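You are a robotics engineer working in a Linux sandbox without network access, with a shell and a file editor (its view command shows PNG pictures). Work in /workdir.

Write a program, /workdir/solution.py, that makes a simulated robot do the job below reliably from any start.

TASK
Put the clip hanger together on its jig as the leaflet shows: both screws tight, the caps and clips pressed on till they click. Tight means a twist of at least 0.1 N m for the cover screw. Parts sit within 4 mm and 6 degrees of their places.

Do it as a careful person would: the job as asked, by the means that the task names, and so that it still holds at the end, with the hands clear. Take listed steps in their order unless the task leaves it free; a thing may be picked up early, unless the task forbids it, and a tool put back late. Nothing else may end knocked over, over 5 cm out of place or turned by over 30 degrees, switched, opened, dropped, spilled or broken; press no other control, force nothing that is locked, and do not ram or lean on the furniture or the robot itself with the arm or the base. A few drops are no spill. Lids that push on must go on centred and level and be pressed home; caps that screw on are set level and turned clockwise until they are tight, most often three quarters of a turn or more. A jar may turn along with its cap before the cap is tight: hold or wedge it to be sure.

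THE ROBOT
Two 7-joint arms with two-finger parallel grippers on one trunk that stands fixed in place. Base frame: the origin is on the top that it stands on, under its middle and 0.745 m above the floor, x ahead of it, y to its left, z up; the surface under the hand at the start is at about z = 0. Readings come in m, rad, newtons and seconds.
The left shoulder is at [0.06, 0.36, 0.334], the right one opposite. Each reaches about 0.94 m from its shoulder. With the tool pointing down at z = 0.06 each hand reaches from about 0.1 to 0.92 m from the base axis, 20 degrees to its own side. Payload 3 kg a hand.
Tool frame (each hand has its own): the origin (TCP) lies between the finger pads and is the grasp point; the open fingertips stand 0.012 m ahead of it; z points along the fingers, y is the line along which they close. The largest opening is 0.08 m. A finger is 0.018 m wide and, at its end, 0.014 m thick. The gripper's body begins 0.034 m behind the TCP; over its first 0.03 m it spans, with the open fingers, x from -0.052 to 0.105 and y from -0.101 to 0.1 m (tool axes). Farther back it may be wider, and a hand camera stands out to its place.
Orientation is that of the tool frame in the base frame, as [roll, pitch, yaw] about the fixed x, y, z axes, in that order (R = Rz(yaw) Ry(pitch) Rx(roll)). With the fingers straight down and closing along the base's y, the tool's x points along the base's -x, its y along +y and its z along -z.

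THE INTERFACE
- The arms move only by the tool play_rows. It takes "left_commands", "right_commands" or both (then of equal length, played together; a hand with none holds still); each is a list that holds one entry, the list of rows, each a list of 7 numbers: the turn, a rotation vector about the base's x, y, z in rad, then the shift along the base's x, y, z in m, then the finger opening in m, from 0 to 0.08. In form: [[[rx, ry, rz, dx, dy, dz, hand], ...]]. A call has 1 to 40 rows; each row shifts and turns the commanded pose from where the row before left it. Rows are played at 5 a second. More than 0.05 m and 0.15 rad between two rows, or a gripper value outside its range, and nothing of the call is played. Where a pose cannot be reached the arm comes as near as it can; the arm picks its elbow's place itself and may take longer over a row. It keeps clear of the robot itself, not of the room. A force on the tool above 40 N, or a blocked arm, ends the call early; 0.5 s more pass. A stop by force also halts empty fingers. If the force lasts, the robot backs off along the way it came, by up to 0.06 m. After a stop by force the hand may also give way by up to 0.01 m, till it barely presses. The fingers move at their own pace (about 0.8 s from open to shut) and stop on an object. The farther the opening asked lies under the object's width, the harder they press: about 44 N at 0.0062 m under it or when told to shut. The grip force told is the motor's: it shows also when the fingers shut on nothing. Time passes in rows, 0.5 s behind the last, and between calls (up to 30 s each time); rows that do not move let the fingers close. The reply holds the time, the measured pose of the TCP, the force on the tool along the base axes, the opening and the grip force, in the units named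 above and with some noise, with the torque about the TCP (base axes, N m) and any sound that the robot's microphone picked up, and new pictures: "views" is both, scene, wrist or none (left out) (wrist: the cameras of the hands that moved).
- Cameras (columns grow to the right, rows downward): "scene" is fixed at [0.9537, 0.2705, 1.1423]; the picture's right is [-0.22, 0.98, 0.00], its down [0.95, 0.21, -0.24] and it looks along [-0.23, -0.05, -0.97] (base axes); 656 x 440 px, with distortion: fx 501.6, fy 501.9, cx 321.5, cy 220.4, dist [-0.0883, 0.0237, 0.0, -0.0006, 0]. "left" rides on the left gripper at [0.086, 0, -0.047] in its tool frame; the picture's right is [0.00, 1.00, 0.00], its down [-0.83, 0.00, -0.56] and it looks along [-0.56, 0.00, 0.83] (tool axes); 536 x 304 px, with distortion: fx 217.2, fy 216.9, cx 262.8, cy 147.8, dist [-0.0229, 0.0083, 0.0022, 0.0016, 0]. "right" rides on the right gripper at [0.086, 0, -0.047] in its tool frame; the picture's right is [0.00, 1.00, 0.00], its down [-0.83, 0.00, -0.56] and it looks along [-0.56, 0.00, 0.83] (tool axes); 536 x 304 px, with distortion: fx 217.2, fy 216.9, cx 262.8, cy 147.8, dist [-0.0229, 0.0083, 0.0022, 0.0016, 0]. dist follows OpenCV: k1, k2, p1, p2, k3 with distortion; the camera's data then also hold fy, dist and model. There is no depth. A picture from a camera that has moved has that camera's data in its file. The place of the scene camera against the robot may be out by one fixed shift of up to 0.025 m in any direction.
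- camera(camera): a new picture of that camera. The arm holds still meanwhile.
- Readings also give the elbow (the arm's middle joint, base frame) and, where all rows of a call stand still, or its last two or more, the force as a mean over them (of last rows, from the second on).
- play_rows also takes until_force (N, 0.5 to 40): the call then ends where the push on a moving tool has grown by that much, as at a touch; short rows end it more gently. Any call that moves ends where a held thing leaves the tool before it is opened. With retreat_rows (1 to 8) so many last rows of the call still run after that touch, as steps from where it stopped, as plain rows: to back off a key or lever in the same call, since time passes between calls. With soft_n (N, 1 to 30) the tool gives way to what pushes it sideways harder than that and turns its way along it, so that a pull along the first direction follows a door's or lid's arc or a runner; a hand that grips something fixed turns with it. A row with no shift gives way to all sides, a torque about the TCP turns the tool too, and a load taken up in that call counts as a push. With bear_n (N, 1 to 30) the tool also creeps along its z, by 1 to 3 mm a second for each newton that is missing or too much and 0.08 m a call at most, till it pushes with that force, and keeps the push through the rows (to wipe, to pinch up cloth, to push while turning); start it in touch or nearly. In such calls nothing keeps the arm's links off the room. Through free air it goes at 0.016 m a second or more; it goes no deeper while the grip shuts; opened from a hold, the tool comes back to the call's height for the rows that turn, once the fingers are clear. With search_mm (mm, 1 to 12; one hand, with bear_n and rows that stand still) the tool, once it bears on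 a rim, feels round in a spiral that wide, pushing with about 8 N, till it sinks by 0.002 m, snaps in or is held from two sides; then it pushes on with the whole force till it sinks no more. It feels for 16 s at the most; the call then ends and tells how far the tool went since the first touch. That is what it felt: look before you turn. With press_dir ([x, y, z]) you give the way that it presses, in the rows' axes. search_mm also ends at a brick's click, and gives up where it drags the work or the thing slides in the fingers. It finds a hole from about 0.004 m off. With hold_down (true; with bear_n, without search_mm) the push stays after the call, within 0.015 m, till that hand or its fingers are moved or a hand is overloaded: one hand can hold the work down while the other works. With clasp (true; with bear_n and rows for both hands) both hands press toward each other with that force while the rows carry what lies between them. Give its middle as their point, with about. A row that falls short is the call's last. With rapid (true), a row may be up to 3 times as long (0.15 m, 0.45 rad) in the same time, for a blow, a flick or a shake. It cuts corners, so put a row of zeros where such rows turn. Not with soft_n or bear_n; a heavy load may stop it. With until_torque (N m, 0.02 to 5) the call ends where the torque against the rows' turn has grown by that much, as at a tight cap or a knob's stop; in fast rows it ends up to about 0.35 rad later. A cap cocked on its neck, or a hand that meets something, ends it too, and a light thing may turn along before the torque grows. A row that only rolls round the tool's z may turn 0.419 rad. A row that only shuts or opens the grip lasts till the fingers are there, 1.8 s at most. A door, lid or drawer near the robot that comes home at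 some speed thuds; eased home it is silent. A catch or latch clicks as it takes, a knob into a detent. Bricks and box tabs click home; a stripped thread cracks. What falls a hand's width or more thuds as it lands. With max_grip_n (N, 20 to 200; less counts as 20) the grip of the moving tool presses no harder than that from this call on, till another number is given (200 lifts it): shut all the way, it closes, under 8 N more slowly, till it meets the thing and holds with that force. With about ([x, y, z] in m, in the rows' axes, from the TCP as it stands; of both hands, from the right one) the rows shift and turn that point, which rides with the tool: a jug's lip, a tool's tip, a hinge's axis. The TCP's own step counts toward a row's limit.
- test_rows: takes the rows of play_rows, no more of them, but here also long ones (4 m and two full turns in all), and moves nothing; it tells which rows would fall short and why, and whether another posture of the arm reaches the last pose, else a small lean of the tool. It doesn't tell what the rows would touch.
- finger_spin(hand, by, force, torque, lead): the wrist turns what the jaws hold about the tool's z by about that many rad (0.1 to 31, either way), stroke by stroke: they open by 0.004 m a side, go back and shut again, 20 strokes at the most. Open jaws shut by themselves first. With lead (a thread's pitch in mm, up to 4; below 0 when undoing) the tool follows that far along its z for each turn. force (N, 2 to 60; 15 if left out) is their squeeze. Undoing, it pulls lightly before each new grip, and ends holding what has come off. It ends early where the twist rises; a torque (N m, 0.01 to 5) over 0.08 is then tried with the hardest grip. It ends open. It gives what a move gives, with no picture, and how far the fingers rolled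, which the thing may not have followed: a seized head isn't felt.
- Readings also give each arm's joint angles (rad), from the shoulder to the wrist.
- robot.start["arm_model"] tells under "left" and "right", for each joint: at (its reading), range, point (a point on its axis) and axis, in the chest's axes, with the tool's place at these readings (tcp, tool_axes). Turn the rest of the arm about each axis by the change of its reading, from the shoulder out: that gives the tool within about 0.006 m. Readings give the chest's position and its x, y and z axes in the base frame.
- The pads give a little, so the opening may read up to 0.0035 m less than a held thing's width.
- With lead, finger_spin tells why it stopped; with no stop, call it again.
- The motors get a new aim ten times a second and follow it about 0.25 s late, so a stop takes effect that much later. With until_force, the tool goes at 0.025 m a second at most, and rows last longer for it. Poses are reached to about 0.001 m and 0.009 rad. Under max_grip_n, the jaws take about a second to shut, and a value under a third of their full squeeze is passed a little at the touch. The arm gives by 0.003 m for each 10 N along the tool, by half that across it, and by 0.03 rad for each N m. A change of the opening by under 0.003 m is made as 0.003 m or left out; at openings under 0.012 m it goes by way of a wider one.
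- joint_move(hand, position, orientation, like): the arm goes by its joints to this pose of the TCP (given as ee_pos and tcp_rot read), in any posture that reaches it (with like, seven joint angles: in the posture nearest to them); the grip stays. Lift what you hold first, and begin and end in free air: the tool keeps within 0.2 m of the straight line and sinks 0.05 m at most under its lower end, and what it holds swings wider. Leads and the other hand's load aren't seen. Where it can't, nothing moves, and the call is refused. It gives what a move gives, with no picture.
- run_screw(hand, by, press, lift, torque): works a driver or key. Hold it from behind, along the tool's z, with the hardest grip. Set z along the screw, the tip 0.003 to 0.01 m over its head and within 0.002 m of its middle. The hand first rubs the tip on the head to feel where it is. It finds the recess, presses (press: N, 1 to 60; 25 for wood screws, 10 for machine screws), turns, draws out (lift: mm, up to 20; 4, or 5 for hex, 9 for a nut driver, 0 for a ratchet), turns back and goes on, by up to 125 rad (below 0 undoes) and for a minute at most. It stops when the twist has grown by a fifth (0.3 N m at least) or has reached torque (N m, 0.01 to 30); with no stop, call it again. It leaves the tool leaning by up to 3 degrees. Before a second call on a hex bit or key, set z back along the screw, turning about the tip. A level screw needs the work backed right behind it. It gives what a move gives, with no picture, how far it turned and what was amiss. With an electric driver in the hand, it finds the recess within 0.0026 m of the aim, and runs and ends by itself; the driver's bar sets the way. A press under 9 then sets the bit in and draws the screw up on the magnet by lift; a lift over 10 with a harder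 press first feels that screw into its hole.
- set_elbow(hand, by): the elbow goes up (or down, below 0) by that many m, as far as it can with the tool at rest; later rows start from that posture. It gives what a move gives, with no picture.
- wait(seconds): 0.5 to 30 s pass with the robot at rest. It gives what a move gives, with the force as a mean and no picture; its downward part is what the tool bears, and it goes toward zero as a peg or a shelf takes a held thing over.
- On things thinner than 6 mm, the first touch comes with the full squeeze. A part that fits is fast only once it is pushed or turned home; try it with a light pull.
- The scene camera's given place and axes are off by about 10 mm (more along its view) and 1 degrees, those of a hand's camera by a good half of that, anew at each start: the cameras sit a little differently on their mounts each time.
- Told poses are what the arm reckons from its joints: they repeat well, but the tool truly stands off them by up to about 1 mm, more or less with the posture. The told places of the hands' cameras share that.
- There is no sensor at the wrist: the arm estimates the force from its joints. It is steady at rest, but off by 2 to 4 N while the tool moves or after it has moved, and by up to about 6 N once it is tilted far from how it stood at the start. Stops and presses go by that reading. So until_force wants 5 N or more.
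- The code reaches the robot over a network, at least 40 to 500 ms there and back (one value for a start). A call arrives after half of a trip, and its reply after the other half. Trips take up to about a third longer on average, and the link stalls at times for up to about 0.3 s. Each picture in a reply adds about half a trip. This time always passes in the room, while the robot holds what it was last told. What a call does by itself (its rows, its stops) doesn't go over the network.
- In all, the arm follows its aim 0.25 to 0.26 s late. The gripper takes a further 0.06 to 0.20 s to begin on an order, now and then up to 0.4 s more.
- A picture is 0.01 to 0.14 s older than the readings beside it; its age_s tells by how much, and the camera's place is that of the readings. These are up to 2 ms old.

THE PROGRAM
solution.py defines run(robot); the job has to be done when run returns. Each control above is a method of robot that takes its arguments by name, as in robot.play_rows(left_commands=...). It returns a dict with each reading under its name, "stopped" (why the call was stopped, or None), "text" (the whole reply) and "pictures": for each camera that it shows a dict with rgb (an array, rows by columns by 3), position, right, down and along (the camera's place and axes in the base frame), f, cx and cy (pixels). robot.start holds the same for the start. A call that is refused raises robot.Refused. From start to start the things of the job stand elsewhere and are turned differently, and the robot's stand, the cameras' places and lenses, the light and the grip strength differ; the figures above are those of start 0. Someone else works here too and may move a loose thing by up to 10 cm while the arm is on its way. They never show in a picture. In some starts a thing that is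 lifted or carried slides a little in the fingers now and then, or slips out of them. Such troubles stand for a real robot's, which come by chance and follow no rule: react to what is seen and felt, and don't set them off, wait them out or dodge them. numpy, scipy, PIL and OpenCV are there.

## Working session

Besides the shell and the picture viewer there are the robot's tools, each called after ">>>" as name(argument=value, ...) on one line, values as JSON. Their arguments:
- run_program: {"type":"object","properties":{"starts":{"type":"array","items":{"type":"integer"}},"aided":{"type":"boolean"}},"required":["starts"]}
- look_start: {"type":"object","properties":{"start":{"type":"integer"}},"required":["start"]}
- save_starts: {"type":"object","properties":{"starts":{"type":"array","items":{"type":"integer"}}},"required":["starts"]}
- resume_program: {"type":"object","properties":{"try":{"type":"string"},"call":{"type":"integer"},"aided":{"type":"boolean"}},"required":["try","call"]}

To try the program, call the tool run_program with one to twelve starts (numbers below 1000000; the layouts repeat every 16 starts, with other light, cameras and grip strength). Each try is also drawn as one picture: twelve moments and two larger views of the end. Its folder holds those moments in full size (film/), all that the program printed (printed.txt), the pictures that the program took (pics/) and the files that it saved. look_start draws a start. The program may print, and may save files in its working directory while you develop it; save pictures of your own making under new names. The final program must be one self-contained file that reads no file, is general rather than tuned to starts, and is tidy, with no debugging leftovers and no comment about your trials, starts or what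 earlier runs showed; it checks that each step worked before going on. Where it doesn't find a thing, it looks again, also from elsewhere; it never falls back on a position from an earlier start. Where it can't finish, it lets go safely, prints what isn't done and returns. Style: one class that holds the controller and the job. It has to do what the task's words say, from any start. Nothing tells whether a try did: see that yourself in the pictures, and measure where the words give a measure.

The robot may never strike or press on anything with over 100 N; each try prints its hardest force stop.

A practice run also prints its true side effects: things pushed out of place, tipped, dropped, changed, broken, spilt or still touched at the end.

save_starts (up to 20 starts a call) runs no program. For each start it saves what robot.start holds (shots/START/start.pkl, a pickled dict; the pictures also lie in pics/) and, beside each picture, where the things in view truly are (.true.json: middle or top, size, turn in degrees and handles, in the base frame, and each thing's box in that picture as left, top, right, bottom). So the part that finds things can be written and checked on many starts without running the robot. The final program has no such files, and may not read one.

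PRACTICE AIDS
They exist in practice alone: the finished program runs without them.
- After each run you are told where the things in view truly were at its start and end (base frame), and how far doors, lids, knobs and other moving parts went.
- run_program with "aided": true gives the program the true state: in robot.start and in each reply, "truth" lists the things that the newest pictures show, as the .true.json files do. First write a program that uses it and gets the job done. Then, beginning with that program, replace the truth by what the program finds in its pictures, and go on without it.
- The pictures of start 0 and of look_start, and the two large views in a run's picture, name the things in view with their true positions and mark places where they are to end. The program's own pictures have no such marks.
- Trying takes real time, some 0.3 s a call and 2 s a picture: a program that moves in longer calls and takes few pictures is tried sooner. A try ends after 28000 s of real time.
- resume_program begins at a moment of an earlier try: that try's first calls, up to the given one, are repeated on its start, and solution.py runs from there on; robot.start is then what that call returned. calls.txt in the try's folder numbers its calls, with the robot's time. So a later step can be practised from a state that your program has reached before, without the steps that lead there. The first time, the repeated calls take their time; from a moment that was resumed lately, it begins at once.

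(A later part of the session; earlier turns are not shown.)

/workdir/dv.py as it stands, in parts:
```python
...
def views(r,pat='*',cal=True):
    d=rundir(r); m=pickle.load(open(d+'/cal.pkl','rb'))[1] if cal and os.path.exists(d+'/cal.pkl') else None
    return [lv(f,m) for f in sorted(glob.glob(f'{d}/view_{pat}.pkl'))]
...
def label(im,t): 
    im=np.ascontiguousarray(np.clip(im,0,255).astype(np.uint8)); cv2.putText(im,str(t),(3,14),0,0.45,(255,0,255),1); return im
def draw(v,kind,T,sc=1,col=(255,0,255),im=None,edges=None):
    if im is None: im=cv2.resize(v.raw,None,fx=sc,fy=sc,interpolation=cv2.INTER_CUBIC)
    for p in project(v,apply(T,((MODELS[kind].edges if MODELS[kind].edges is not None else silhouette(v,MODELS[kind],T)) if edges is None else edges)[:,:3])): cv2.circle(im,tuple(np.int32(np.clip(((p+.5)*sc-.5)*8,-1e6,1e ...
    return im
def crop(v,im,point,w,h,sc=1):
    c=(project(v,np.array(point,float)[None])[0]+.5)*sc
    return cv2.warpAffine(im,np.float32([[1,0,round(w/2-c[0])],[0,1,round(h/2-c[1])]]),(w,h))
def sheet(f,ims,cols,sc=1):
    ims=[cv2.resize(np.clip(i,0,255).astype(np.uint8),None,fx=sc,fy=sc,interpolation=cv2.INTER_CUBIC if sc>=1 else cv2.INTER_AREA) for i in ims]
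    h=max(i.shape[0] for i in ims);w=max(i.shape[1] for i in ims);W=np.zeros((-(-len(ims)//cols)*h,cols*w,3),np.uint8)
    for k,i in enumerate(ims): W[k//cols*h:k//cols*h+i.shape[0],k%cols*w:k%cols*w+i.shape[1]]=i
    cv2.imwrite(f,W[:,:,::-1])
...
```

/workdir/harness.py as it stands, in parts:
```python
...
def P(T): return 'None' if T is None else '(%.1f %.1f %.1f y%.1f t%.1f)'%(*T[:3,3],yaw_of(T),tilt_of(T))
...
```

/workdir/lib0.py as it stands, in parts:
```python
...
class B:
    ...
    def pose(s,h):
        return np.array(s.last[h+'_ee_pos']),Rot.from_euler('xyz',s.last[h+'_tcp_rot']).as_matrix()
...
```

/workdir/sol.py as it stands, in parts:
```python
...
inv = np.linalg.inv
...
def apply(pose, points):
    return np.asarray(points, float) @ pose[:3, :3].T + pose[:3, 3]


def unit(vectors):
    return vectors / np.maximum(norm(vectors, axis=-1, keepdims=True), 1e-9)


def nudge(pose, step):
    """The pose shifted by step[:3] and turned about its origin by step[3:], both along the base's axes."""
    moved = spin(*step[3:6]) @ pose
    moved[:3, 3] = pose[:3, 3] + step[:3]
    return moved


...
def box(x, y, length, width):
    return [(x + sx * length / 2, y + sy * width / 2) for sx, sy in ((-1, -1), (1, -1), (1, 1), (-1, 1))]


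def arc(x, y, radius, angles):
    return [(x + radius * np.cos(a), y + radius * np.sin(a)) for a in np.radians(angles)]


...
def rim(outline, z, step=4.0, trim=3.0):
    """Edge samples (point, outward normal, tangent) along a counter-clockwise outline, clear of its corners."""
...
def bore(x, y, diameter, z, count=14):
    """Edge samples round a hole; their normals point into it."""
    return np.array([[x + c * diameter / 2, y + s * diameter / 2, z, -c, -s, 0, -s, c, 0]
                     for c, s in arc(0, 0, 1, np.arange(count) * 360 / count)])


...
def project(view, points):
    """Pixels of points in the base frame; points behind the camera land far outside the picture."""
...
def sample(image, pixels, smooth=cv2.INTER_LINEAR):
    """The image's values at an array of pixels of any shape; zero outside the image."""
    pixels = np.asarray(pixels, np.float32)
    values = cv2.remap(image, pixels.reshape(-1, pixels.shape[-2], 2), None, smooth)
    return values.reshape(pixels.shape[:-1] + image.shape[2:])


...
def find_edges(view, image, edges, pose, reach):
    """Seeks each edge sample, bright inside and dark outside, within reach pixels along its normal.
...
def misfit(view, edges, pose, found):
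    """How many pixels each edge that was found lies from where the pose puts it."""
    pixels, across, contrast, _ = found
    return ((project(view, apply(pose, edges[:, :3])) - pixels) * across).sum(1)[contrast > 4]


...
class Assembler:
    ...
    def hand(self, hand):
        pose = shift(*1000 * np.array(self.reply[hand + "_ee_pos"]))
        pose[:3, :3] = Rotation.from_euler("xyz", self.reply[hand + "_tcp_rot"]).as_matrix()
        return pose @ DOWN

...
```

```bash
cd /workdir && cat src/h_pick.py src/i_fit.py harness.py x_dev.py x_job.py dv.py build.py
```

```text
    # ------------------------------------------------------------ taking and carrying

    def holds(self, thing):
        """The ways to hold a thing, cheapest first: the hand's pose in its frame, with an opening and a cost."""
        holds = []
        for grip in thing.model.grips:
            for lean in (0, -10, 10, -20, 20, -30, 30):
                for rise in (0, grip.slack / 2, grip.slack):
                    corner = 9 * np.sin(np.radians(abs(lean)))
                    pose = grip.pose @ shift(z=rise + corner) @ spin(y=lean) @ shift(z=TIP)
                    holds += [SimpleNamespace(pose=pose, width=grip.width, opening=min(grip.width + spare, WIDE),
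                                              suits=grip.cost < 1 and not lean,
                                              cost=grip.cost + abs(lean) / 10 + rise / 5 + 8 / spare)
                              for spare in (14, 7)]
        return sorted(holds, key=lambda hold: hold.cost)

    def has_room(self, pose, hold, relief):
        fingers = np.vstack([self.fingers(hold.opening), self.fingers(hold.width)])
        return self.depth(relief[2], apply(pose, fingers)) < 0 and self.depth(relief[7], apply(pose, BODY)) < -4

    def can_reach(self, hand, pose, relief):
        return self.is_clear(hand, pose, relief) and self.posture(hand, shift(z=45) @ pose) is not None

    def plan(self, thing, seats, hands=HANDS, direct=False, relief=None):
        """The best way to take the thing, or None; seat is set if the hand can go on to fit it there."""
        relief = relief or self.relief(thing)
        best = None
        for hold in self.holds(thing):
            pose = thing.pose @ hold.pose
            if best and hold.cost >= best.cost or direct and not hold.suits or not self.has_room(pose, hold, relief):
                continue
            for hand in hands:
                if self.can_reach(hand, pose, relief):
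                    seat = next((seat for seat in seats if hold.suits
                                 and norm(apply(seat, hold.pose[:3, 3])[:2] - self.shoulder(hand)[:2]) < 770
                                 and self.can_reach(hand, seat @ hold.pose, relief)), None)
                    cost = hold.cost + 4 * (seat is None)
                    cost += norm(pose[:2, 3] - self.shoulder(hand)[:2]) / 1000
                    if (not best or cost < best.cost) and not (direct and seat is None):
                        best = SimpleNamespace(hand=hand, hold=hold, seat=seat, cost=cost)
        return best

    def measure(self, thing, views):
        """Refines a loose part's pose; returns whether its edges agree with that."""
        views = [self.hide_others(view, thing.kind, thing) for view in views]
        pose, share = refine(views, thing.kind, thing.pose, LEVEL if thing.kind == "cap" else FREE)
        floor = min(self.floors(thing.kind, pose), key=lambda floor: abs(floor - pose[2, 3]))
        if thing.kind != "hook" and tilt_of(pose) < 8 and abs(pose[2, 3] - floor) < 4:
            flat, flat_share = refine(views, thing.kind, frame(*pose[:2, 3], floor, yaw_of(pose)), LEVEL)
            if flat_share > share - 0.1:
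                pose, share = flat, flat_share
        thing.pose = pose
        return share > 0.6 or thing.kind == "cap"

    def inspect(self, hand, thing):
        """Looks closely at a loose part and notes how it lies; returns the views, none if it isn't there."""
        kind, middle = thing.kind, apply(thing.pose, thing.model.middle)
        yaw, pitch = self.bearing(hand, thing.pose), 20
        if kind == "clip":
            yaw, pitch = yaw + wrap(2 * (yaw_of(thing.pose) - yaw)) / 2, 0
        views = self.look(hand, middle, NEAR.get(kind, 130), yaw, pitch)
        pose = self.seek(views, kind, middle, 60, thing)
        if pose is None:
            return []
        thing.pose = pose
        if not self.measure(thing, views):
            return []
        if kind == "clip" and jaw_sign(views[0], thing.pose) < 0:
            thing.pose = thing.pose @ frame(0, -20, 0, 180)
        return views

    def find_again(self, hand, thing):
        """Seeks a part that is not where it was: first round that place, then on the whole table."""
        middle = apply(thing.pose, thing.model.middle)
        for turn in (0, 70):
            views = self.look(hand, middle, 280, self.bearing(hand, thing.pose) + turn)
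            pose = self.seek(views, thing.kind, middle, 200, thing)
            if pose is not None:
                thing.pose = pose
                return
        self.survey()

    def set_fingers(self, hand, opening):
        self.play(hand, [self.aim[hand]], opening)

    def ease(self, hand):
        """Takes the pressure off after a touch."""
        self.move(hand, shift(z=max(self.reply[hand + "_contact_force"][2], 0) / STIFFNESS) @ self.aim[hand])

    def pick(self, hand, thing, hold, views):
        """Grips the thing, if a last look finds it unmoved; returns whether it is in the hand."""
        self.travel(hand, shift(z=45) @ thing.pose @ hold.pose, hold.opening)
        view = self.snap(hand)
        middle = apply(thing.pose, thing.model.middle)
        pose = self.seek([view], thing.kind, middle, 20, thing)
        if pose is None or norm((apply(pose, thing.model.middle) - middle)[:2]) > 10:
            return False
        if not self.measure(thing, views + [view]):
            return False
        goal = thing.pose @ hold.pose
        self.move(hand, shift(z=30) @ goal)
        if self.move(hand, goal, 4, until_force=8):
            self.ease(hand)
        x, _, z = (inv(goal) @ self.hand(hand))[:3, 3]
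        if z < 2.5:
            self.set_fingers(hand, 0)
            if -4 < self.width(hand) - hold.width < 2:
                self.held[hand] = SimpleNamespace(thing=thing, width=self.width(hand),
                                                  pose=shift(-x, 0, -z) @ inv(hold.pose))
                return True
            self.set_fingers(hand, hold.opening)
        self.move(hand, shift(z=30) @ goal)
        return False

    def let_go(self, hand, spare=8.0):
        """Opens the fingers and lifts the hand off."""
        held, self.held[hand] = self.held[hand], None
        held.thing.pose = self.hand(hand) @ held.pose
        self.set_fingers(hand, max(held.width + spare, 14))
        self.move(hand, shift(z=30) @ self.aim[hand], 10)

    def is_holding(self, hand):
        """Whether the part is still in the hand; if not, it is noted as lying below."""
        held = self.held[hand]
        if held and abs(self.width(hand) - held.width) > 2.5:
            self.let_go(hand)
            held.thing.pose = frame(*held.thing.pose[:2, 3], 0, yaw_of(held.thing.pose))
        return self.held[hand] is not None

    def carry(self, hand, goal):
        """Takes the held part to the hand's goal; returns whether it arrived."""
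        for _ in range(3):
            stopped = self.travel(hand, goal)
            if not self.is_holding(hand) or not stopped:
                break
        return self.held[hand] is not None and not stopped

    def free_places(self, thing, relief):
        """Poses on and round the jig in which the thing would lie flat and clear, the handiest first."""
        now, rest = thing.pose, LYING if thing.kind == "screw" else shift(*-thing.model.middle[:2])
        spots = np.array([(x, y, 0) for x in range(-400, 401, 20) for y in range(-130, 211, 20)], float)
        places = []
        for yaw in range(0, 360, 30):
            points = spots[:, None] + apply(spin(z=yaw) @ rest, thing.model.skin)
            inside = np.all(np.abs(points[..., :2] - (0, 40)) < (430, 190), axis=(1, 2))
            low = self.height_at(relief[0], apply(self.jig.pose, points)).min(1)
            high = self.height_at(relief[12], apply(self.jig.pose, points)).max(1)
            for (x, y, _), floor in zip(spots[inside & (low == high)], low[inside & (low == high)]):
                pose = self.jig.pose @ frame(x, y, floor, yaw) @ rest
                if floor in (0, PLATE_TOP):
                    turn = abs(wrap(yaw_of(pose) - yaw_of(now)))
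                    places.append((norm(pose[:2, 3] - now[:2, 3]) / 100 + turn / 90 + (floor == 0), pose))
        return [pose for _, pose in sorted(places, key=lambda place: place[0])]

    def put_down(self, hand, pose):
        goal = pose @ inv(self.held[hand].pose)
        if self.carry(hand, shift(z=14) @ goal):
            if self.move(hand, shift(z=-4) @ goal, 2, until_force=6):
                self.ease(hand)
            self.let_go(hand)

    def ferry(self, hand, seats):
        """Lays the held part where a hand can take it in a way that suits its seat."""
        held, relief = self.held[hand], self.relief()
        fitters = [other for other in HANDS if norm(seats[0][:2, 3] - self.shoulder(other)[:2]) < 760]
        for pose in self.free_places(held.thing, relief):
            near = [other for other in fitters if norm(pose[:2, 3] - self.shoulder(other)[:2]) < 730]
            if near and self.can_reach(hand, pose @ inv(held.pose), relief):
                if self.plan(self.thing(held.thing.kind, pose), seats, near, True, relief):
                    return self.put_down(hand, pose)
        self.put_down(hand, held.thing.pose)

    def take(self, kind, seats):
        """Gets a loose part of this kind into a hand that can fit it; returns that hand and its seat."""
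        for _ in range(12):
            loose = [thing for thing in self.things if thing.kind == kind and not thing.fitted]
            if not loose:
                self.survey()
                continue
            plans = [(self.plan(thing, seats), thing) for thing in loose]
            plan, thing = min(plans, key=lambda pair: pair[0].cost if pair[0] else np.inf)
            hand = plan.hand if plan else HANDS[int(thing.pose[1, 3] < 0)]
            views = self.inspect(hand, thing)
            if not views:
                self.find_again(hand, thing)
                continue
            plan = self.plan(thing, seats, [hand])
            if plan and self.pick(hand, thing, plan.hold, views):
                if plan.seat is not None:
                    return hand, plan.seat
                self.ferry(hand, seats)
        raise RuntimeError(f"the {kind} could not be taken")

    # ------------------------------------------------------------ fitting parts

    def work(self):
        return [self.jig] + [thing for thing in self.things if thing.fitted]

    def part(self, kind):
        return next(thing for thing in self.work() if thing.kind == kind)

    def layer(self, view, thing, heights):
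        """What fit needs to find those edges of a thing that nothing hides."""
        edges = carried(thing.pose, thing.model.edges)
        rays = unit(view.pose[:3, 3] - edges[:, :3])
        starts = edges[:, :3] + edges[:, 3:6] * 0.7 + (0, 0, 1.5)
        points = starts[:, None] + rays[:, None] * np.arange(0, 70, 1.5)[:, None]
        free = np.all(self.height_at(heights, points) < points[..., 2], axis=1)
        return view, view.rgb @ TINTS.get(thing.kind, RED), thing.model.edges[free]

    def locate(self, view, things):
        """The move that takes these things from where they are noted to where the view shows them."""
        heights = self.heights(self.lying())
        layers = [(view, image, carried(inv(self.jig.pose) @ thing.pose, edges)) for thing in things
                  if thing.model.edges is not None for _, image, edges in [self.layer(view, thing, heights)] if len(edges)]
        pose, share = fit(layers, self.jig.pose, (2, 2, 1, 0.3, 0.3, 0.5), (4, 2.5, 1.5))
        return pose @ inv(self.jig.pose)

    def measure_held(self, hand, view):
        """Notes how the part lies in the hand."""
        held = self.held[hand]
        kind, pose = held.thing.kind, view.hand @ held.pose
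        pose, share = fit([(view, view.rgb @ TINTS.get(kind, RED), held.thing.model.edges)], pose, (2, 2, 1, 2, 2, 2),
                          (8, 5, 2.5, 1.5))
        held.pose, held.thing.pose = inv(view.hand) @ pose, pose
        return share

    def aim_at(self, hand, seat):
        """The hand's pose that puts its part on the seat, by a picture that shows both."""
        view = self.snap(hand)
        self.measure_held(hand, view)
        seen = self.locate(masked(view, [self.held[hand].thing], 2), self.work())
        return seen @ seat @ inv(self.held[hand].pose)

    def settle(self, hand, goal):
        """Comes down to the goal, always from the same side because the joints stick, and makes good what is amiss."""
        out = unit(np.r_[goal[:2, 3] - self.shoulder(hand)[:2], 0])
        aside = np.r_[-3 * out[1], 3 * out[0], 10, 1.5 * out[:2], 2]
        target = goal
        for _ in range(4):
            self.play(hand, self.line(hand, self.aim[hand], nudge(target, aside))
                      + [nudge(target, share * aside) for share in (1, 0.6, 0.3, 0.1, 0, 0)])
            error = gap(self.hand(hand), goal)
            if norm(error[:2]) < 0.25 and norm(error[3:5]) < 0.3 and abs(error[5]) < 0.15:
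                break
            target = nudge(self.aim[hand], error)

    def lower(self, hand, goal, beyond, force=7.0):
        """Goes straight down till it touches; returns how far the hand then is above the goal."""
        drop = self.hand(hand)[2, 3] - goal[2, 3] + beyond
        if self.move(hand, shift(z=-drop) @ self.aim[hand], 1.2, until_force=force):
            self.ease(hand)
        return self.hand(hand)[2, 3] - goal[2, 3]

    def insert(self, hand, seat, depth):
        """Lowers the held part onto its seat, whose guides it meets that far above; returns whether it is there."""
        for _ in range(3):
            if not self.carry(hand, shift(z=depth + 25) @ seat @ inv(self.held[hand].pose)):
                return False
            goal = self.aim_at(hand, seat)
            self.move(hand, shift(z=depth + 6) @ goal)
            goal = self.aim_at(hand, seat)
            self.settle(hand, shift(z=depth + 3) @ goal)
            if self.lower(hand, goal, 4) < 1.5:
                return True
            self.move(hand, shift(z=depth + 6) @ goal, 5)
        return False

    def check(self, hand, thing, seat):
        """Looks whether the part lies on its seat, and notes where all on the jig lies now."""
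        x, y, z = apply(inv(self.jig.pose) @ seat, thing.model.middle)
        view, = self.look_on_jig(hand, x / 2, y / 2, 150, z=z)
        thing.pose, thing.fitted = seat, True
        view.pose = inv(self.locate(view, [self.jig])) @ view.pose
        heights = self.heights(self.lying())
        for other in self.work()[1:]:
            layer = self.layer(view, other, heights)
            if len(layer[2]) > 12:
                other.pose, share = fit([layer], other.pose, (2, 2, 1, 1, 1, 2) if other is thing else LEVEL, (4, 2.5, 1.5))
                other.share = share
        error = gap(seat, thing.pose)
        thing.fitted = thing.share > 0.6 and norm(error[:2]) < 3 and abs(error[2]) < 1.5 and tilt_of(thing.pose) < 2.5
        return thing.fitted

    def fit_part(self, kind, seats, depth):
        for _ in range(5):
            hand, seat = self.take(kind, seats)
            thing = self.held[hand].thing
            if self.insert(hand, seat, depth):
                self.let_go(hand, 6)
                if self.check(hand, thing, seat):
                    return
            elif self.held[hand]:
                self.ferry(hand, seats)
        raise RuntimeError(f"the {kind} could not be fitted")
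import pickle as _pk, base64 as _b64, zlib as _zl, sys as _sys, traceback as _tb
_n=[0]; _tag=['']; _calls=[0]; _seen={}
_view=Assembler.view
def _who():
    f=_sys._getframe(2)
    while f and f.f_code.co_name in('snap','play','move','look','look_on_jig','<listcomp>','_logged','w'): f=f.f_back
    return f.f_code.co_name.replace('_','')
def _logged(self,camera,picture):
    v=_view(self,camera,picture); _n[0]+=1
    d=dict(vars(v)); d['rgb']=picture['rgb']; d['maps']=None; d['clear']=d['clear'].astype(np.uint8); d['truth']=self.reply.get('truth'); d['time']=self.reply.get('time_s'); d['call']=_calls[0]
    d['things']=[(t.kind,t.pose.copy(),t.fitted) for t in self.things]; d['held']={h:(x.thing.kind,x.pose.copy()) for h,x in self.held.items() if x}
    _pk.dump(d,open(f'view_{_n[0]:03d}_{_who()}{_tag[0]}.pkl','wb')); v.number=_n[0]
    return v
Assembler.view=_logged
_call=Assembler.call
_log=open('log.txt','w') if 'DV' not in globals() else None
def L(*a): print(*a,file=_log,flush=True)
def _counted(self,control,**k):
    r=_call(self,control,**k); _calls[0]+=1
    h=k.get('hand') or ('left' if 'left_commands' in k else 'right')
    o=' '.join(f'{x[:7]}={S(y)}' for x,y in k.items() if 'commands' not in x and x!='hand')
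    odd={x:y for x,y in r.items() if not x.startswith(('left_','right_','chest')) and 'joints allow' not in x and x not in('text','pictures','truth','time_s','stopped')}
    L('   #%d %.0fs %s %s %s'%(_calls[0],r['time_s'],_who(),h[0],'' if control=='play_rows' else control),o or '',P(self.hand(h)),'w%.1f'%self.width(h),'F',np.round(r[h+'_contact_force'],0),(r['stopped'] or '').replace('the force on the tool changed by as much as was asked','TOUCH').split('; the commanded')[0].replace('stopped in ',''),odd or '')
    return r
Assembler.call=_counted
np.set_printoptions(suppress=True)
def P(T): return 'None' if T is None else '(%.1f %.1f %.1f y%.1f t%.1f)'%(*T[:3,3],yaw_of(T),tilt_of(T))
_KIND={'pinned yoke':('yoke',(0,0,11.5)),'brass hook':('hook',(0,43.5,7)),'left hanger arm':('left arm',(-96.5,-28.5,16.5)),'right hanger arm':('right arm',(96.5,-28.5,16.5)),
 'yoke cover':('cover',(0,0,2.5)),'cranked trouser bar':('bar',(0,-12.5,7.5)),'cover screw':('screw',(0,0,7.5)),'domed cap':('cap',(0,0,8)),'trouser clip':('clip',(0,-10,7)),
 'fittings board':('board',(0,0,9)),'leaflet':('leaflet',(0,96,132.5)),'stubby screwdriver':('screwdriver',None)}
def true_things(truth):
    if isinstance(truth,dict): truth=truth['things']
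    out=[]
    for t in truth or []:
        if t['name'] not in _KIND: continue
        k,c=_KIND[t['name']]; p=1000*np.array(t['centre'])
        T=frame(p[0],p[1],0) if c is None else frame(*p,t['yaw'])@shift(*-np.array(c))
        out.append((k,T,p,t))
    return out
def ERR(a,kind,pose):
    c=apply(pose,_KIND2[kind]); o=[x for x in true_things(a.reply.get('truth')) if x[0]==kind]
    if not o: return ''
    k,T,p,t=min(o,key=lambda x:norm(x[2]-c)); turn=MODELS[kind].turn
    return 'err %s yaw %.1f tilt %s'%((c-p).round(1),(yaw_of(pose)-t['yaw']+turn/2)%turn-turn/2,t['tilt'])
_KIND2={k:c or (0,0,52) for k,c in _KIND.values()}
def save(a,name):
    d={k:v for k,v in vars(a).items() if k not in('robot','reply')}; ms=[t.model for t in a.things]
    for t in a.things: t.model=None
    _pk.dump((_calls[0],_n[0],d),open(f'state_{name}.pkl','wb')); L('STATE',name,_calls[0])
    for t,m in zip(a.things,ms): t.model=m
def restore(robot):
    a=Assembler.__new__(Assembler); _calls[0],_n[0],d=_pk.loads(_zl.decompress(_b64.b64decode(_STATE))); vars(a).update(d); a.robot=robot; a.reply=robot.start
    for t in a.things: t.model=MODELS[t.kind]
    return a
def trace(name,show=None,owner=None):
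    f=getattr(Assembler,name)
    def w(self,*x,**k):
        r=f(self,*x,**k); L(name,*(S(y) for y in x),'->',S(r),show(self,r,*x) if show else ''); return r
    setattr(Assembler,name,w)
def S(y):
    if isinstance(y,np.ndarray): return P(y) if y.shape==(4,4) else str(y.round(1)) if y.size<8 else 'arr'
    if isinstance(y,(list,tuple)): return '['+' '.join(S(z) for z in y[:6])+']'
    if isinstance(y,SimpleNamespace): return y.kind+P(y.pose) if hasattr(y,'kind') else 'v%s'%y.number if hasattr(y,'number') else '{'+' '.join(k+'='+S(v) for k,v in vars(y).items() if k not in('grip',))+'}'
    return '%.2f'%y if isinstance(y,(float,np.floating)) else str(y)
_s=spot
def spot(views,kind,*x):
    r=_s(views,kind,*x); L('  spot',kind,'%.2f'%r[0],P(r[1])); return r
_f=fit
def fit(layers,pose,spread,reaches):
    r=_f(layers,pose,spread,reaches)
    if reaches[-1]==1.5: L('  fit',_who(),[len(l[2]) for l in layers],'%.2f'%r[1],gap(np.eye(4),inv(pose)@r[0]).round(2))
    return r
trace('measure',lambda a,r,t,v:ERR(a,t.kind,t.pose)); trace('inspect'); trace('pick'); trace('find_again'); trace('put_down'); trace('lower'); trace('aim_at'); trace('insert'); trace('take')
trace('check',lambda a,r,h,t,s:' | '.join(o.kind+str(gap(np.eye(4),inv(a.jig.pose)@o.pose).round(2)) for o in a.work()[1:]))
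def run(robot):
    a=restore(robot) if _STATE else Assembler(robot)
    if not _STATE: a.prepare(); save(a,'prep')
    try: JOB(a)
    except Exception as e: print(_tb.format_exc()[-600:])
    print('fitted',[t.kind for t in a.things if t.fitted],a.reply['time_s'])
def has(a,k,n=1): return sum(t.kind==k and t.fitted for t in a.things)>=n
def JOB(a):
    STOP=["yoke"]
    if not has(a,'yoke'): a.fit_part('yoke',[a.jig.pose@shift(z=12)],5); save(a,'yoke')
    for k,z,d in(('hook',4,12),('right arm',4,19),('left arm',4,19),('cover',18,5)):
        if not has(a,k): a.fit_part(k,[level(a.part('yoke').pose)@shift(z=z+12-a.part('yoke').pose[2,3])],d); save(a,k.replace(' ',''))
import pickle,glob,sys,time,os
exec(open('/workdir/sol.py').read())
exec('import pickle as _pk\ndef P'+open('/workdir/harness.py').read().split('def P',1)[1])
def rundir(r):
    r=str(r)
    if '_' in r: a,b=r.split('_'); return glob.glob(f'/workdir/runs/{int(a):03d}_start{b}')[0]
    return sorted(glob.glob(f'/workdir/runs/{int(r):03d}_*'))[0]
def lv(f,mount=None):
    d=pickle.load(open(f,'rb')); v=SimpleNamespace(**d); v.raw=v.rgb; v.rgb=v.rgb.astype(np.float32); v.clear=v.clear.astype(np.float32); v.maps=colours(v.rgb,v.cast); v.name=f.split('view_')[-1][:-4]
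    if mount: v.pose=v.told@mount[v.camera]
    return v
def views(r,pat='*',cal=True):
    d=rundir(r); m=pickle.load(open(d+'/cal.pkl','rb'))[1] if cal and os.path.exists(d+'/cal.pkl') else None
    return [lv(f,m) for f in sorted(glob.glob(f'{d}/view_{pat}.pkl'))]
def seen(r): return pickle.load(open(rundir(r)+'/seen.pkl','rb'))
def jigof(r): return pickle.load(open(rundir(r)+'/cal.pkl','rb'))[0]
TH=Assembler.thing
def state(r,name):
    a=Assembler.__new__(Assembler); vars(a).update(pickle.load(open(rundir(r)+f'/state_{name}.pkl','rb'))[2])
    for t in a.things: t.model=MODELS[t.kind]
    return a
SURVEYS=['8_16','8_18','9_19','9_23','9_25','9_27','9_29']
def label(im,t): 
    im=np.ascontiguousarray(np.clip(im,0,255).astype(np.uint8)); cv2.putText(im,str(t),(3,14),0,0.45,(255,0,255),1); return im
def draw(v,kind,T,sc=1,col=(255,0,255),im=None,edges=None):
    if im is None: im=cv2.resize(v.raw,None,fx=sc,fy=sc,interpolation=cv2.INTER_CUBIC)
    for p in project(v,apply(T,((MODELS[kind].edges if MODELS[kind].edges is not None else silhouette(v,MODELS[kind],T)) if edges is None else edges)[:,:3])): cv2.circle(im,tuple(np.int32(np.clip(((p+.5)*sc-.5)*8,-1e6,1e6))),4,col,-1,cv2.LINE_AA,3)
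    return im
def crop(v,im,point,w,h,sc=1):
    c=(project(v,np.array(point,float)[None])[0]+.5)*sc
    return cv2.warpAffine(im,np.float32([[1,0,round(w/2-c[0])],[0,1,round(h/2-c[1])]]),(w,h))
def sheet(f,ims,cols,sc=1):
    ims=[cv2.resize(np.clip(i,0,255).astype(np.uint8),None,fx=sc,fy=sc,interpolation=cv2.INTER_CUBIC if sc>=1 else cv2.INTER_AREA) for i in ims]
    h=max(i.shape[0] for i in ims);w=max(i.shape[1] for i in ims);W=np.zeros((-(-len(ims)//cols)*h,cols*w,3),np.uint8)
    for k,i in enumerate(ims): W[k//cols*h:k//cols*h+i.shape[0],k%cols*w:k%cols*w+i.shape[1]]=i
    cv2.imwrite(f,W[:,:,::-1])
if __name__=='__main__' and sys.argv[0].endswith('dv.py'):
    r=sys.argv[1]; cols=int(sys.argv[2]); sc=float(sys.argv[3])
    vs=[v for q in r.split(',') for p in sys.argv[4:] for v in views(q,p)]
    sheet('/workdir/v/a.png',[label(v.raw.copy(),v.name) for v in vs],cols,sc)
import sys,glob,pickle,zlib,base64
src=''.join(open(f).read() for f in sorted(glob.glob('/workdir/src/*.py')))
open('/workdir/sol.py','w').write(src)
args=sys.argv[1:]; state='None'
if '-r' in args:
    i=args.index('-r'); a,b=args[i+1].split('_'); d=glob.glob(f'/workdir/runs/{int(a):03d}_start{b}')[0]; raw=open(f'{d}/state_{args[i+2]}.pkl','rb').read()
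    print('resume',d.split('/')[-1],'call',pickle.loads(raw)[0]); state=repr(base64.b64encode(zlib.compress(raw)).decode()); args=args[:i]
if args:
    src+='\n\n_STATE='+state+'\n'+open('/workdir/harness.py').read()+'\n\n'+''.join(open(f).read()+'\n' for f in args)
open('/workdir/solution.py','w').write(src)
compile(src,'solution.py','exec')
```

```bash
cd /workdir && ls runs/014_start0/ | head -60 && cat > t7.py <<'E'
from dv import *
vs=views('14_0','*aimat*')
print([v.name for v in vs])
ims=[]
for v in vs[:2]:
    k,T=v.held['left']; T=v.hand@T
    sc=4
    im=draw(v,'hook',T,sc)
    ims.append(crop(v,im,apply(T,(0,40,7)),900,1100,sc))
sheet('v/a.png',ims,2)
E
python3 t7.py
```

```text
calls.txt
film
film.png
log.txt
pics
printed.txt
solution.py
view_042_inspect.pkl
view_043_pick.pkl
view_044_aimat.pkl
view_045_aimat.pkl
view_046_aimat.pkl
view_047_aimat.pkl
view_048_aimat.pkl
view_049_aimat.pkl
view_050_inspect.pkl
view_051_pick.pkl
view_052_aimat.pkl
view_053_aimat.pkl
view_054_aimat.pkl
view_055_aimat.pkl
view_056_aimat.pkl
view_057_aimat.pkl
view_058_inspect.pkl
view_059_pick.pkl
view_060_aimat.pkl
view_061_aimat.pkl
view_062_aimat.pkl
view_063_aimat.pkl
view_064_aimat.pkl
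view_065_aimat.pkl
view_066_inspect.pkl
view_067_pick.pkl
view_068_aimat.pkl
view_069_aimat.pkl
view_070_aimat.pkl
view_071_aimat.pkl
view_072_aimat.pkl
view_073_aimat.pkl
view_074_inspect.pkl
view_075_pick.pkl
view_076_aimat.pkl
view_077_aimat.pkl
view_078_aimat.pkl
view_079_aimat.pkl
view_080_aimat.pkl
view_081_aimat.pkl
['044_aimat', '045_aimat', '046_aimat', '047_aimat', '048_aimat', '049_aimat', '052_aimat', '053_aimat', '054_aimat', '055_aimat', '056_aimat', '057_aimat', '060_aimat', '061_aimat', '062_aimat', '063_aimat', '064_aimat', '065_aimat', '068_aimat', '069_aimat', '070_aimat', '071_aimat', '072_aimat', '073_aimat', '076_aimat', '077_aimat', '078_aimat', '079_aimat', '080_aimat', '081_aimat']
```

View /workdir/v/a.png

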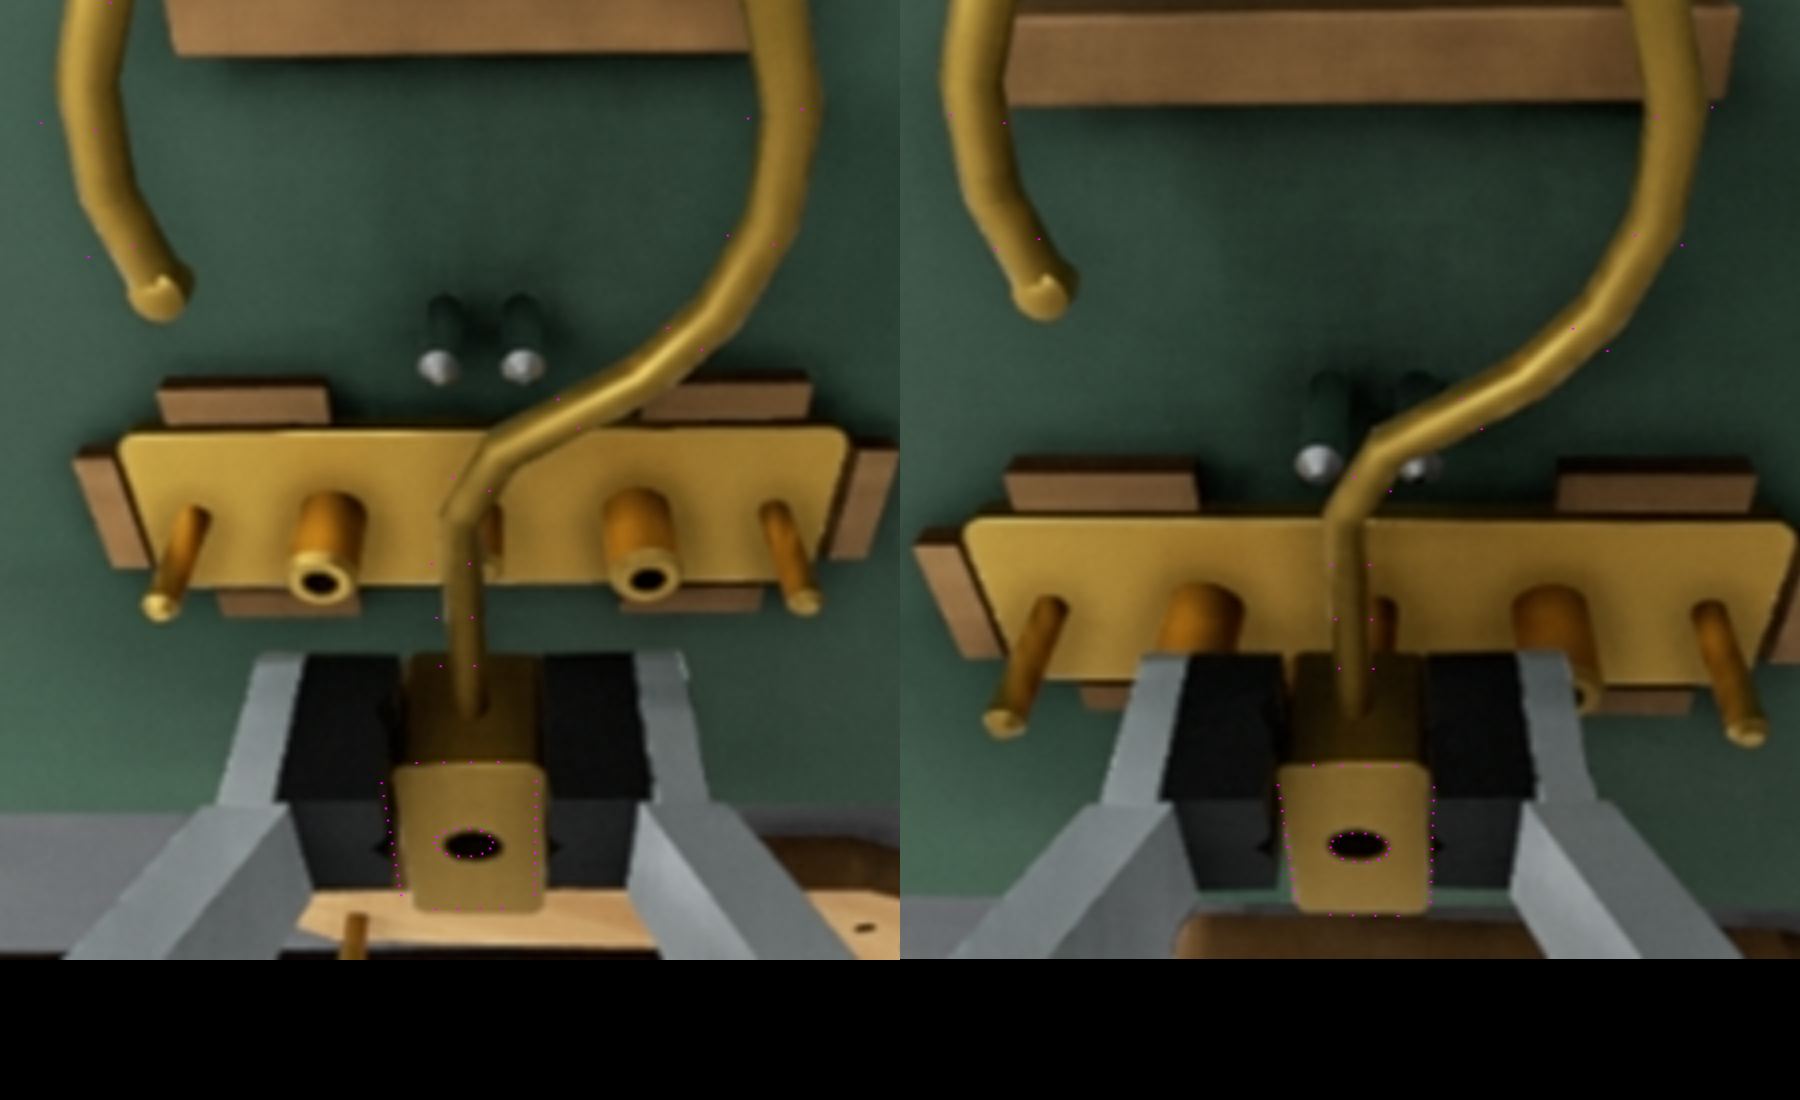

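```bash
cd /workdir && cat > t7.py <<'E'
from dv import *
vs=views('14_0','*inspect*')+views('14_0','*pick*')
vs.sort(key=lambda v:v.name)
ims=[]
for v in [vs[3],vs[4],vs[5]]+views('14_0','053*'):
    if v.held: T=v.hand@v.held['left'][1]
    else:
        T=[t[1] for t in (vs[5] if v is vs[4] else v).things if t[0]=='hook'][0]
    g=np.stack(np.broadcast_arrays(np.arange(-35,35,1/7)[None],np.arange(110,-22,-1/7)[:,None],7.),-1)
    im=np.clip(sample(v.rgb,project(v,apply(T,g)),cv2.INTER_CUBIC),0,255).astype(np.uint8)
    for x in range(-30,31,10):
        for y in range(-20,111,10): cv2.circle(im,((x+35)*7,(110-y)*7),1,(255,0,255),-1)
    ims.append(label(im,v.name+P(T)))
sheet('v/a.png',ims,4)
E
python3 t7.py; grep -v '^   #' runs/014_start0/log.txt | head -40
```

```text
  spot hook 0.79 (516.9 -294.8 0.0 y83.9 t0.0)
  spot hook 0.79 (517.6 -295.1 0.0 y83.9 t0.0)
  fit refine [76] 0.93 [-0.05 -0.47 -0.05  1.39 -0.58 -0.41]
measure hook(517.5 -292.5 0.7 y86.6 t2.1) [v42] -> True err [0.9 2.2 1.3] yaw -0.4 tilt 3
inspect left hook(517.5 -292.5 0.7 y86.6 t2.1) -> [v42] 
  spot hook 0.71 (517.0 -292.4 0.7 y86.9 t0.0)
  spot hook 0.72 (516.8 -292.7 0.0 y86.9 t0.0)
  fit refine [76, 76] 0.91 [-0.28 -0.72 -0.01  1.07 -0.01 -0.2 ]
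measure hook(517.7 -292.9 0.6 y86.7 t2.6) [v42 v43] -> True err [1.1 1.8 1.1] yaw -0.3 tilt 3
pick left hook(517.7 -292.9 0.6 y86.7 t2.6) {pose=(0.0 16.0 15.0 y-90.0 t0.0) width=16 opening=30 suits=True cost=0.57} [v42] -> True 
take hook [(664.7 170.9 16.0 y89.9 t0.0)] -> [left (664.7 170.9 16.0 y89.9 t0.0)] 
  fit measureheld [76] 0.67 [ 1.48  0.59  0.75 -0.64 -1.57  0.17]
  fit locate [167, 88] 0.99 [ 0.34  0.02  0.06 -0.07 -0.06  0.03]
aim_at left (664.7 170.9 16.0 y89.9 t0.0) -> (650.2 170.2 29.9 y-0.3 t1.6) 
  fit measureheld [76] 0.84 [-0.21  0.45 -0.06 -0.03 -0.33  0.12]
  fit locate [165, 85] 1.00 [ 0.28  0.07 -0.07 -0.12 -0.07  0.04]
aim_at left (664.7 170.9 16.0 y89.9 t0.0) -> (650.6 170.4 29.9 y-0.4 t1.9) 
lower left (650.6 170.4 29.9 y-0.4 t1.9) 4 -> 12.14 
  fit measureheld [76] 0.69 [ 0.    0.11  0.02  0.01 -0.03 -0.04]
  fit locate [168, 87] 0.99 [ 0.33  0.07  0.07  0.06 -0.05 -0.02]
aim_at left (664.7 170.9 16.0 y89.9 t0.0) -> (650.8 170.5 30.0 y-0.4 t2.0) 
  fit measureheld [76] 0.76 [ 0.25  0.06  0.01  0.94 -0.42  0.58]
  fit locate [165, 85] 1.00 [ 0.34 -0.08 -0.07 -0.05 -0.06  0.04]
aim_at left (664.7 170.9 16.0 y89.9 t0.0) -> (650.7 170.5 29.6 y-0.9 t2.3) 
lower left (650.7 170.5 29.6 y-0.9 t2.3) 4 -> 11.98 
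  fit measureheld [76] 0.70 [-0.12 -0.12  0.1  -1.04  0.35 -0.48]
  fit locate [167, 86] 1.00 [ 0.3   0.06  0.17 -0.01 -0.05  0.03]
aim_at left (664.7 170.9 16.0 y89.9 t0.0) -> (650.7 170.4 30.0 y-0.4 t2.1) 
  fit measureheld [76] 0.81 [-0.23 -0.03 -0.25  0.03  0.19 -0.12]
  fit locate [165, 85] 0.99 [ 0.27 -0.01 -0.12 -0.06 -0.08  0.05]
aim_at left (664.7 170.9 16.0 y89.9 t0.0) -> (650.7 170.5 30.0 y-0.3 t1.9) 
lower left (650.7 170.5 30.0 y-0.3 t1.9) 4 -> 13.04 
insert left (664.7 170.9 16.0 y89.9 t0.0) 12 -> False 
put_down left (712.0 93.0 12.0 y120.0 t0.0) -> None 
  spot hook 0.90 (715.5 92.0 13.5 y119.0 t0.0)
  spot hook 0.91 (715.2 91.7 12.0 y119.0 t0.0)
  fit refine [76] 0.93 [ 0.44  0.05 -1.44  0.15  0.51  0.91]
measure hook(714.5 92.5 12.8 y119.9 t2.2) [v50] -> True err [0.5 1.9 1.6] yaw -0.1 tilt 3
inspect left hook(714.5 92.5 12.8 y119.9 t2.2) -> [v50] 
  spot hook 0.78 (714.3 91.7 12.8 y119.0 t0.0)
```

View /workdir/v/a.png

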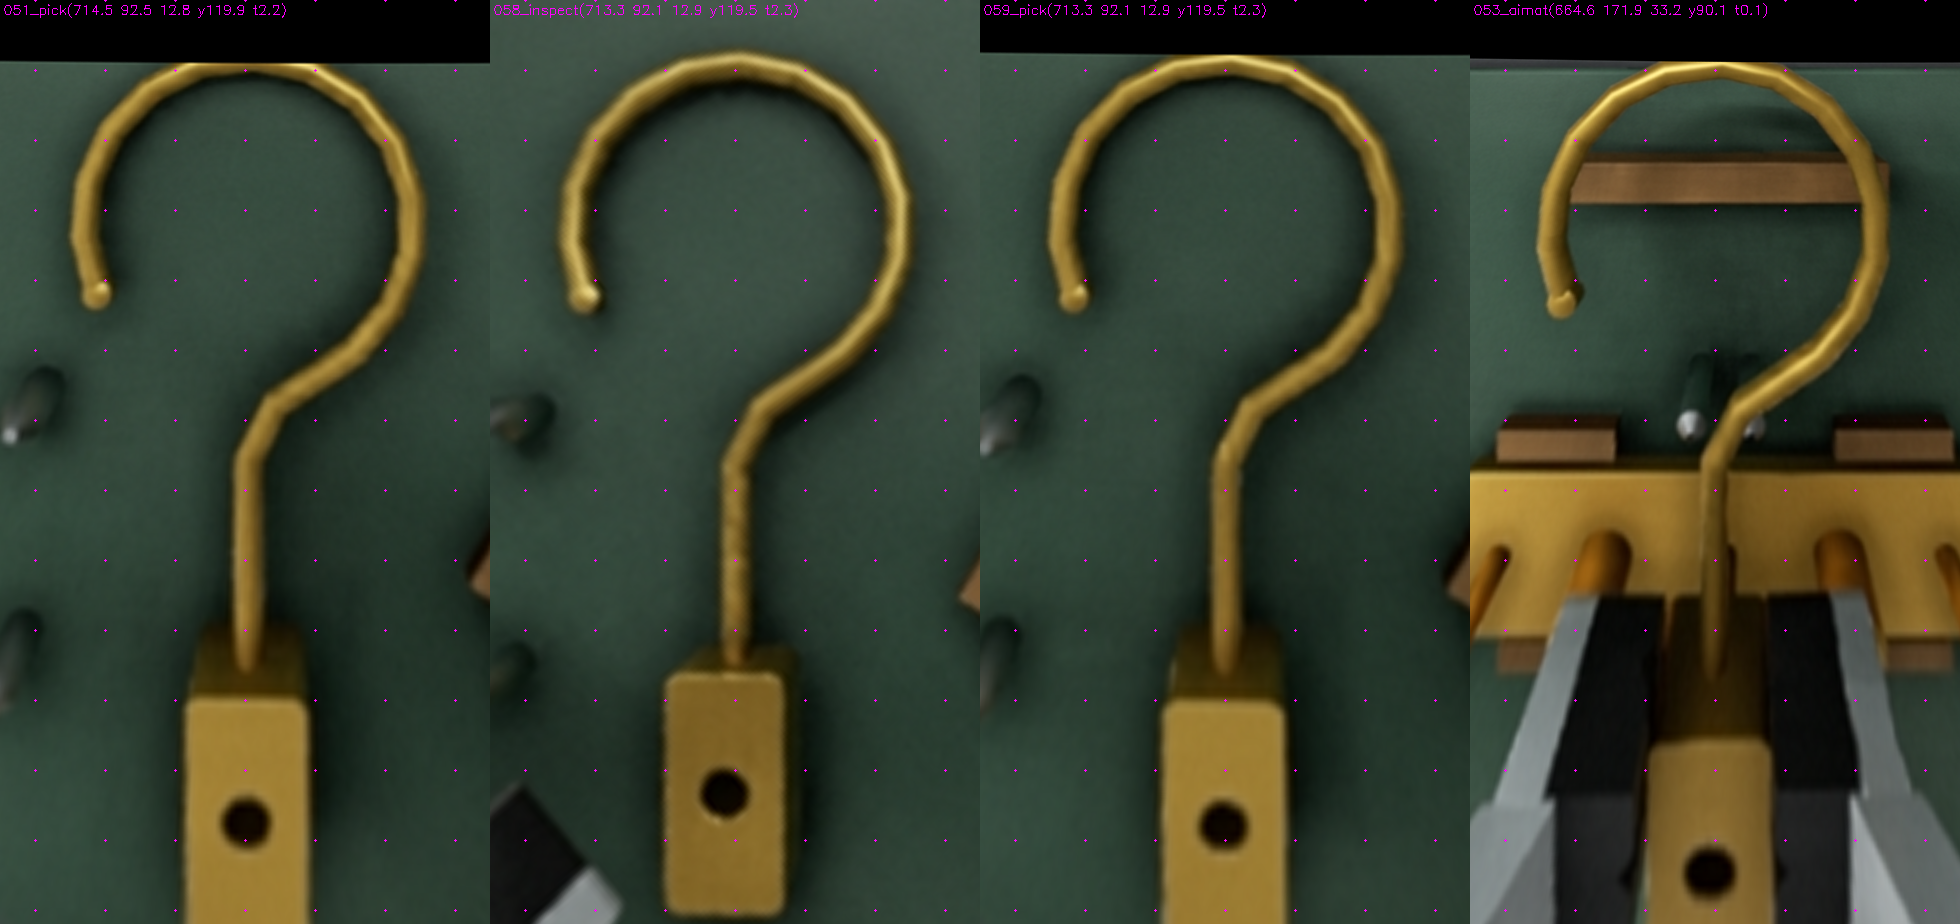

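```bash
cd /workdir && cat > t7.py <<'E'
from dv import *
def tube(eye,a,b,radius,count):
    a,b=np.array(a,float),np.array(b,float); t=unit(b-a)
    p=a+(b-a)*((np.arange(count)+1)/(count+1))[:,None]
    n=unit(np.cross(t,p-eye))
    return np.vstack([np.c_[p+s*radius*n,s*n,np.tile(t,(count,1))] for s in(-1,1)])
vs=views('14_0','*inspect*')+views('14_0','*pick*'); vs.sort(key=lambda v:v.name)
groups=[]
for i in range(0,10,2):
    groups.append(([vs[i],vs[i+1]],[t[1] for t in vs[i+1].things if t[0]=='hook'][0],False))
for n in('045','053','061','069'):
    v=views('14_0',n+'*')[0]; groups.append(([v],v.hand@v.held['left'][1],True))
TI=np.float32([1,1,-2])/1.5
def model_(m,N):
    cy,R,a0,a1,k1,k2x,k2y,r,z,W,Ln,D,cx=m
    path=[(0,22),(0,k1),(k2x,k2y)]+arc(cx,cy,R,np.linspace(a0,a1,N+1))
    return path
def edges(v,T,m,N):
    cy,R,a0,a1,k1,k2x,k2y,r,z,W,Ln,D,cx=m
    eye=apply(inv(T),v.pose[:3,3]); path=model_(m,N)
    blk=rim(box(0,0,16,33),14,2.5,2.5)*np.r_[W/16,Ln/33,[1]*7]
    return np.vstack([blk,bore(0,0,D,14)]+[tube(eye,(*a,z),(*b,z),r,5 if i==0 else 2) for i,(a,b) in enumerate(zip(path,path[1:]))])
for N in(11,12,13,14):
    m=np.array([77.7,23,-50,205,44,4,52,1.75,7,16,33,6.5,0]); Ts=[g[1] for g in groups]
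    for reach in(6,3,2,1.5):
        F=[[find_edges(v,v.rgb@TI,edges(v,T,m,N),T,reach) for v in g[0]] for g,T in zip(groups,Ts)]
        def res(x):
            o=[]
            for k,(g,T,f) in enumerate(zip(groups,Ts,F)):
                T=T@nudge(np.eye(4),x[13+6*k:19+6*k])
                for v,ff in zip(g[0],f): o.append(misfit(v,edges(v,T,x[:13],N),T,ff))
            return np.concatenate(o)
        r=least_squares(res,np.r_[m,np.zeros(6*len(Ts))],loss='cauchy',f_scale=0.25*max(reach,1.5),max_nfev=8)
        m=r.x[:13]; Ts=[T@nudge(np.eye(4),r.x[13+6*k:19+6*k]) for k,T in enumerate(Ts)]
    print(N,m.round(2),'cost %.1f'%r.cost,'med %.3f'%np.median(abs(r.fun)),len(r.fun))
    print([P(T) for T in Ts])
    print([P(inv(g[0][0].hand)@T) for g,T in zip(groups,Ts) if g[2]])
E
time python3 t7.py
```

```text
11 [ 77.78  23.98 -52.95 207.89  43.84   4.18  52.24   1.81   7.43  16.14
  32.64   5.42   0.22] cost 42.3 med 0.204 1331
['(517.8 -292.8 0.5 y86.9 t3.4)', '(714.2 92.9 13.2 y120.2 t2.8)', '(713.4 92.5 13.1 y119.9 t2.8)', '(713.8 93.2 13.0 y119.9 t2.8)', '(713.6 93.5 13.4 y119.1 t2.6)', '(666.2 170.0 33.5 y90.0 t0.7)', '(665.5 171.7 32.7 y90.3 t0.9)', '(664.3 171.8 33.6 y90.3 t0.7)', '(665.2 171.1 33.7 y90.0 t1.2)']
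['(15.1 1.2 -14.3 y90.4 t1.7)', '(15.2 1.0 -14.5 y90.3 t0.9)', '(16.8 1.3 -15.0 y90.5 t0.6)', '(16.8 0.8 -15.9 y90.2 t2.0)']
12 [ 7.7780e+01  2.3920e+01 -5.4840e+01  2.0994e+02  4.3860e+01  4.1200e+00
  5.2110e+01  1.7900e+00  7.5000e+00  1.6140e+01  3.2580e+01  5.4200e+00
  1.9000e-01] cost 45.5 med 0.209 1380
['(517.8 -292.8 0.5 y86.9 t3.4)', '(714.3 92.9 13.2 y120.1 t3.0)', '(713.3 92.5 13.1 y119.9 t2.8)', '(713.8 93.3 13.0 y119.9 t2.8)', '(713.6 93.4 13.5 y119.1 t2.7)', '(666.2 170.0 33.5 y90.0 t0.7)', '(665.4 171.7 32.7 y90.2 t1.2)', '(664.3 171.8 33.6 y90.3 t0.9)', '(665.2 171.0 33.7 y89.9 t1.4)']
['(15.1 1.2 -14.2 y90.5 t1.9)', '(15.2 0.9 -14.5 y90.2 t0.9)', '(16.8 1.3 -15.0 y90.5 t0.6)', '(16.7 0.8 -15.9 y90.2 t2.1)']
13 [ 77.77  23.8  -49.97 204.6   43.93   4.02  51.91   1.8    7.55  16.17
  32.58   5.42   0.23] cost 41.4 med 0.194 1437
['(517.7 -292.8 0.5 y86.9 t3.3)', '(714.2 92.9 13.2 y120.2 t3.1)', '(713.4 92.5 13.1 y119.9 t2.9)', '(713.8 93.3 12.9 y120.0 t2.9)', '(713.6 93.4 13.4 y119.1 t2.8)', '(666.3 170.0 33.5 y90.0 t0.7)', '(665.5 171.7 32.7 y90.3 t1.2)', '(664.3 171.8 33.6 y90.3 t0.9)', '(665.2 171.0 33.7 y89.9 t1.4)']
['(15.2 1.2 -14.3 y90.5 t1.8)', '(15.3 0.9 -14.6 y90.3 t0.9)', '(16.8 1.3 -15.0 y90.5 t0.7)', '(16.8 0.8 -15.9 y90.2 t2.1)']
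14 [ 77.82  23.76 -46.27 199.62  43.94   3.82  51.53   1.79   7.67  16.16
  32.5    5.41   0.22] cost 50.2 med 0.219 1485
['(517.8 -292.8 0.5 y86.9 t3.5)', '(714.3 92.9 13.2 y120.2 t3.1)', '(713.3 92.6 13.1 y119.9 t3.0)', '(713.8 93.3 12.9 y119.9 t2.9)', '(713.7 93.4 13.4 y119.1 t2.9)', '(666.3 169.9 33.5 y89.9 t1.0)', '(665.5 171.6 32.7 y90.2 t1.4)', '(664.3 171.8 33.6 y90.3 t1.0)', '(665.2 171.0 33.7 y89.8 t1.6)']
['(15.2 1.1 -14.3 y90.4 t1.8)', '(15.3 0.9 -14.5 y90.2 t1.0)', '(16.8 1.3 -15.0 y90.5 t0.9)', '(16.8 0.7 -15.9 y90.1 t2.1)']
real	1m41.507s
user	1m49.842s
sys	0m0.064s
```

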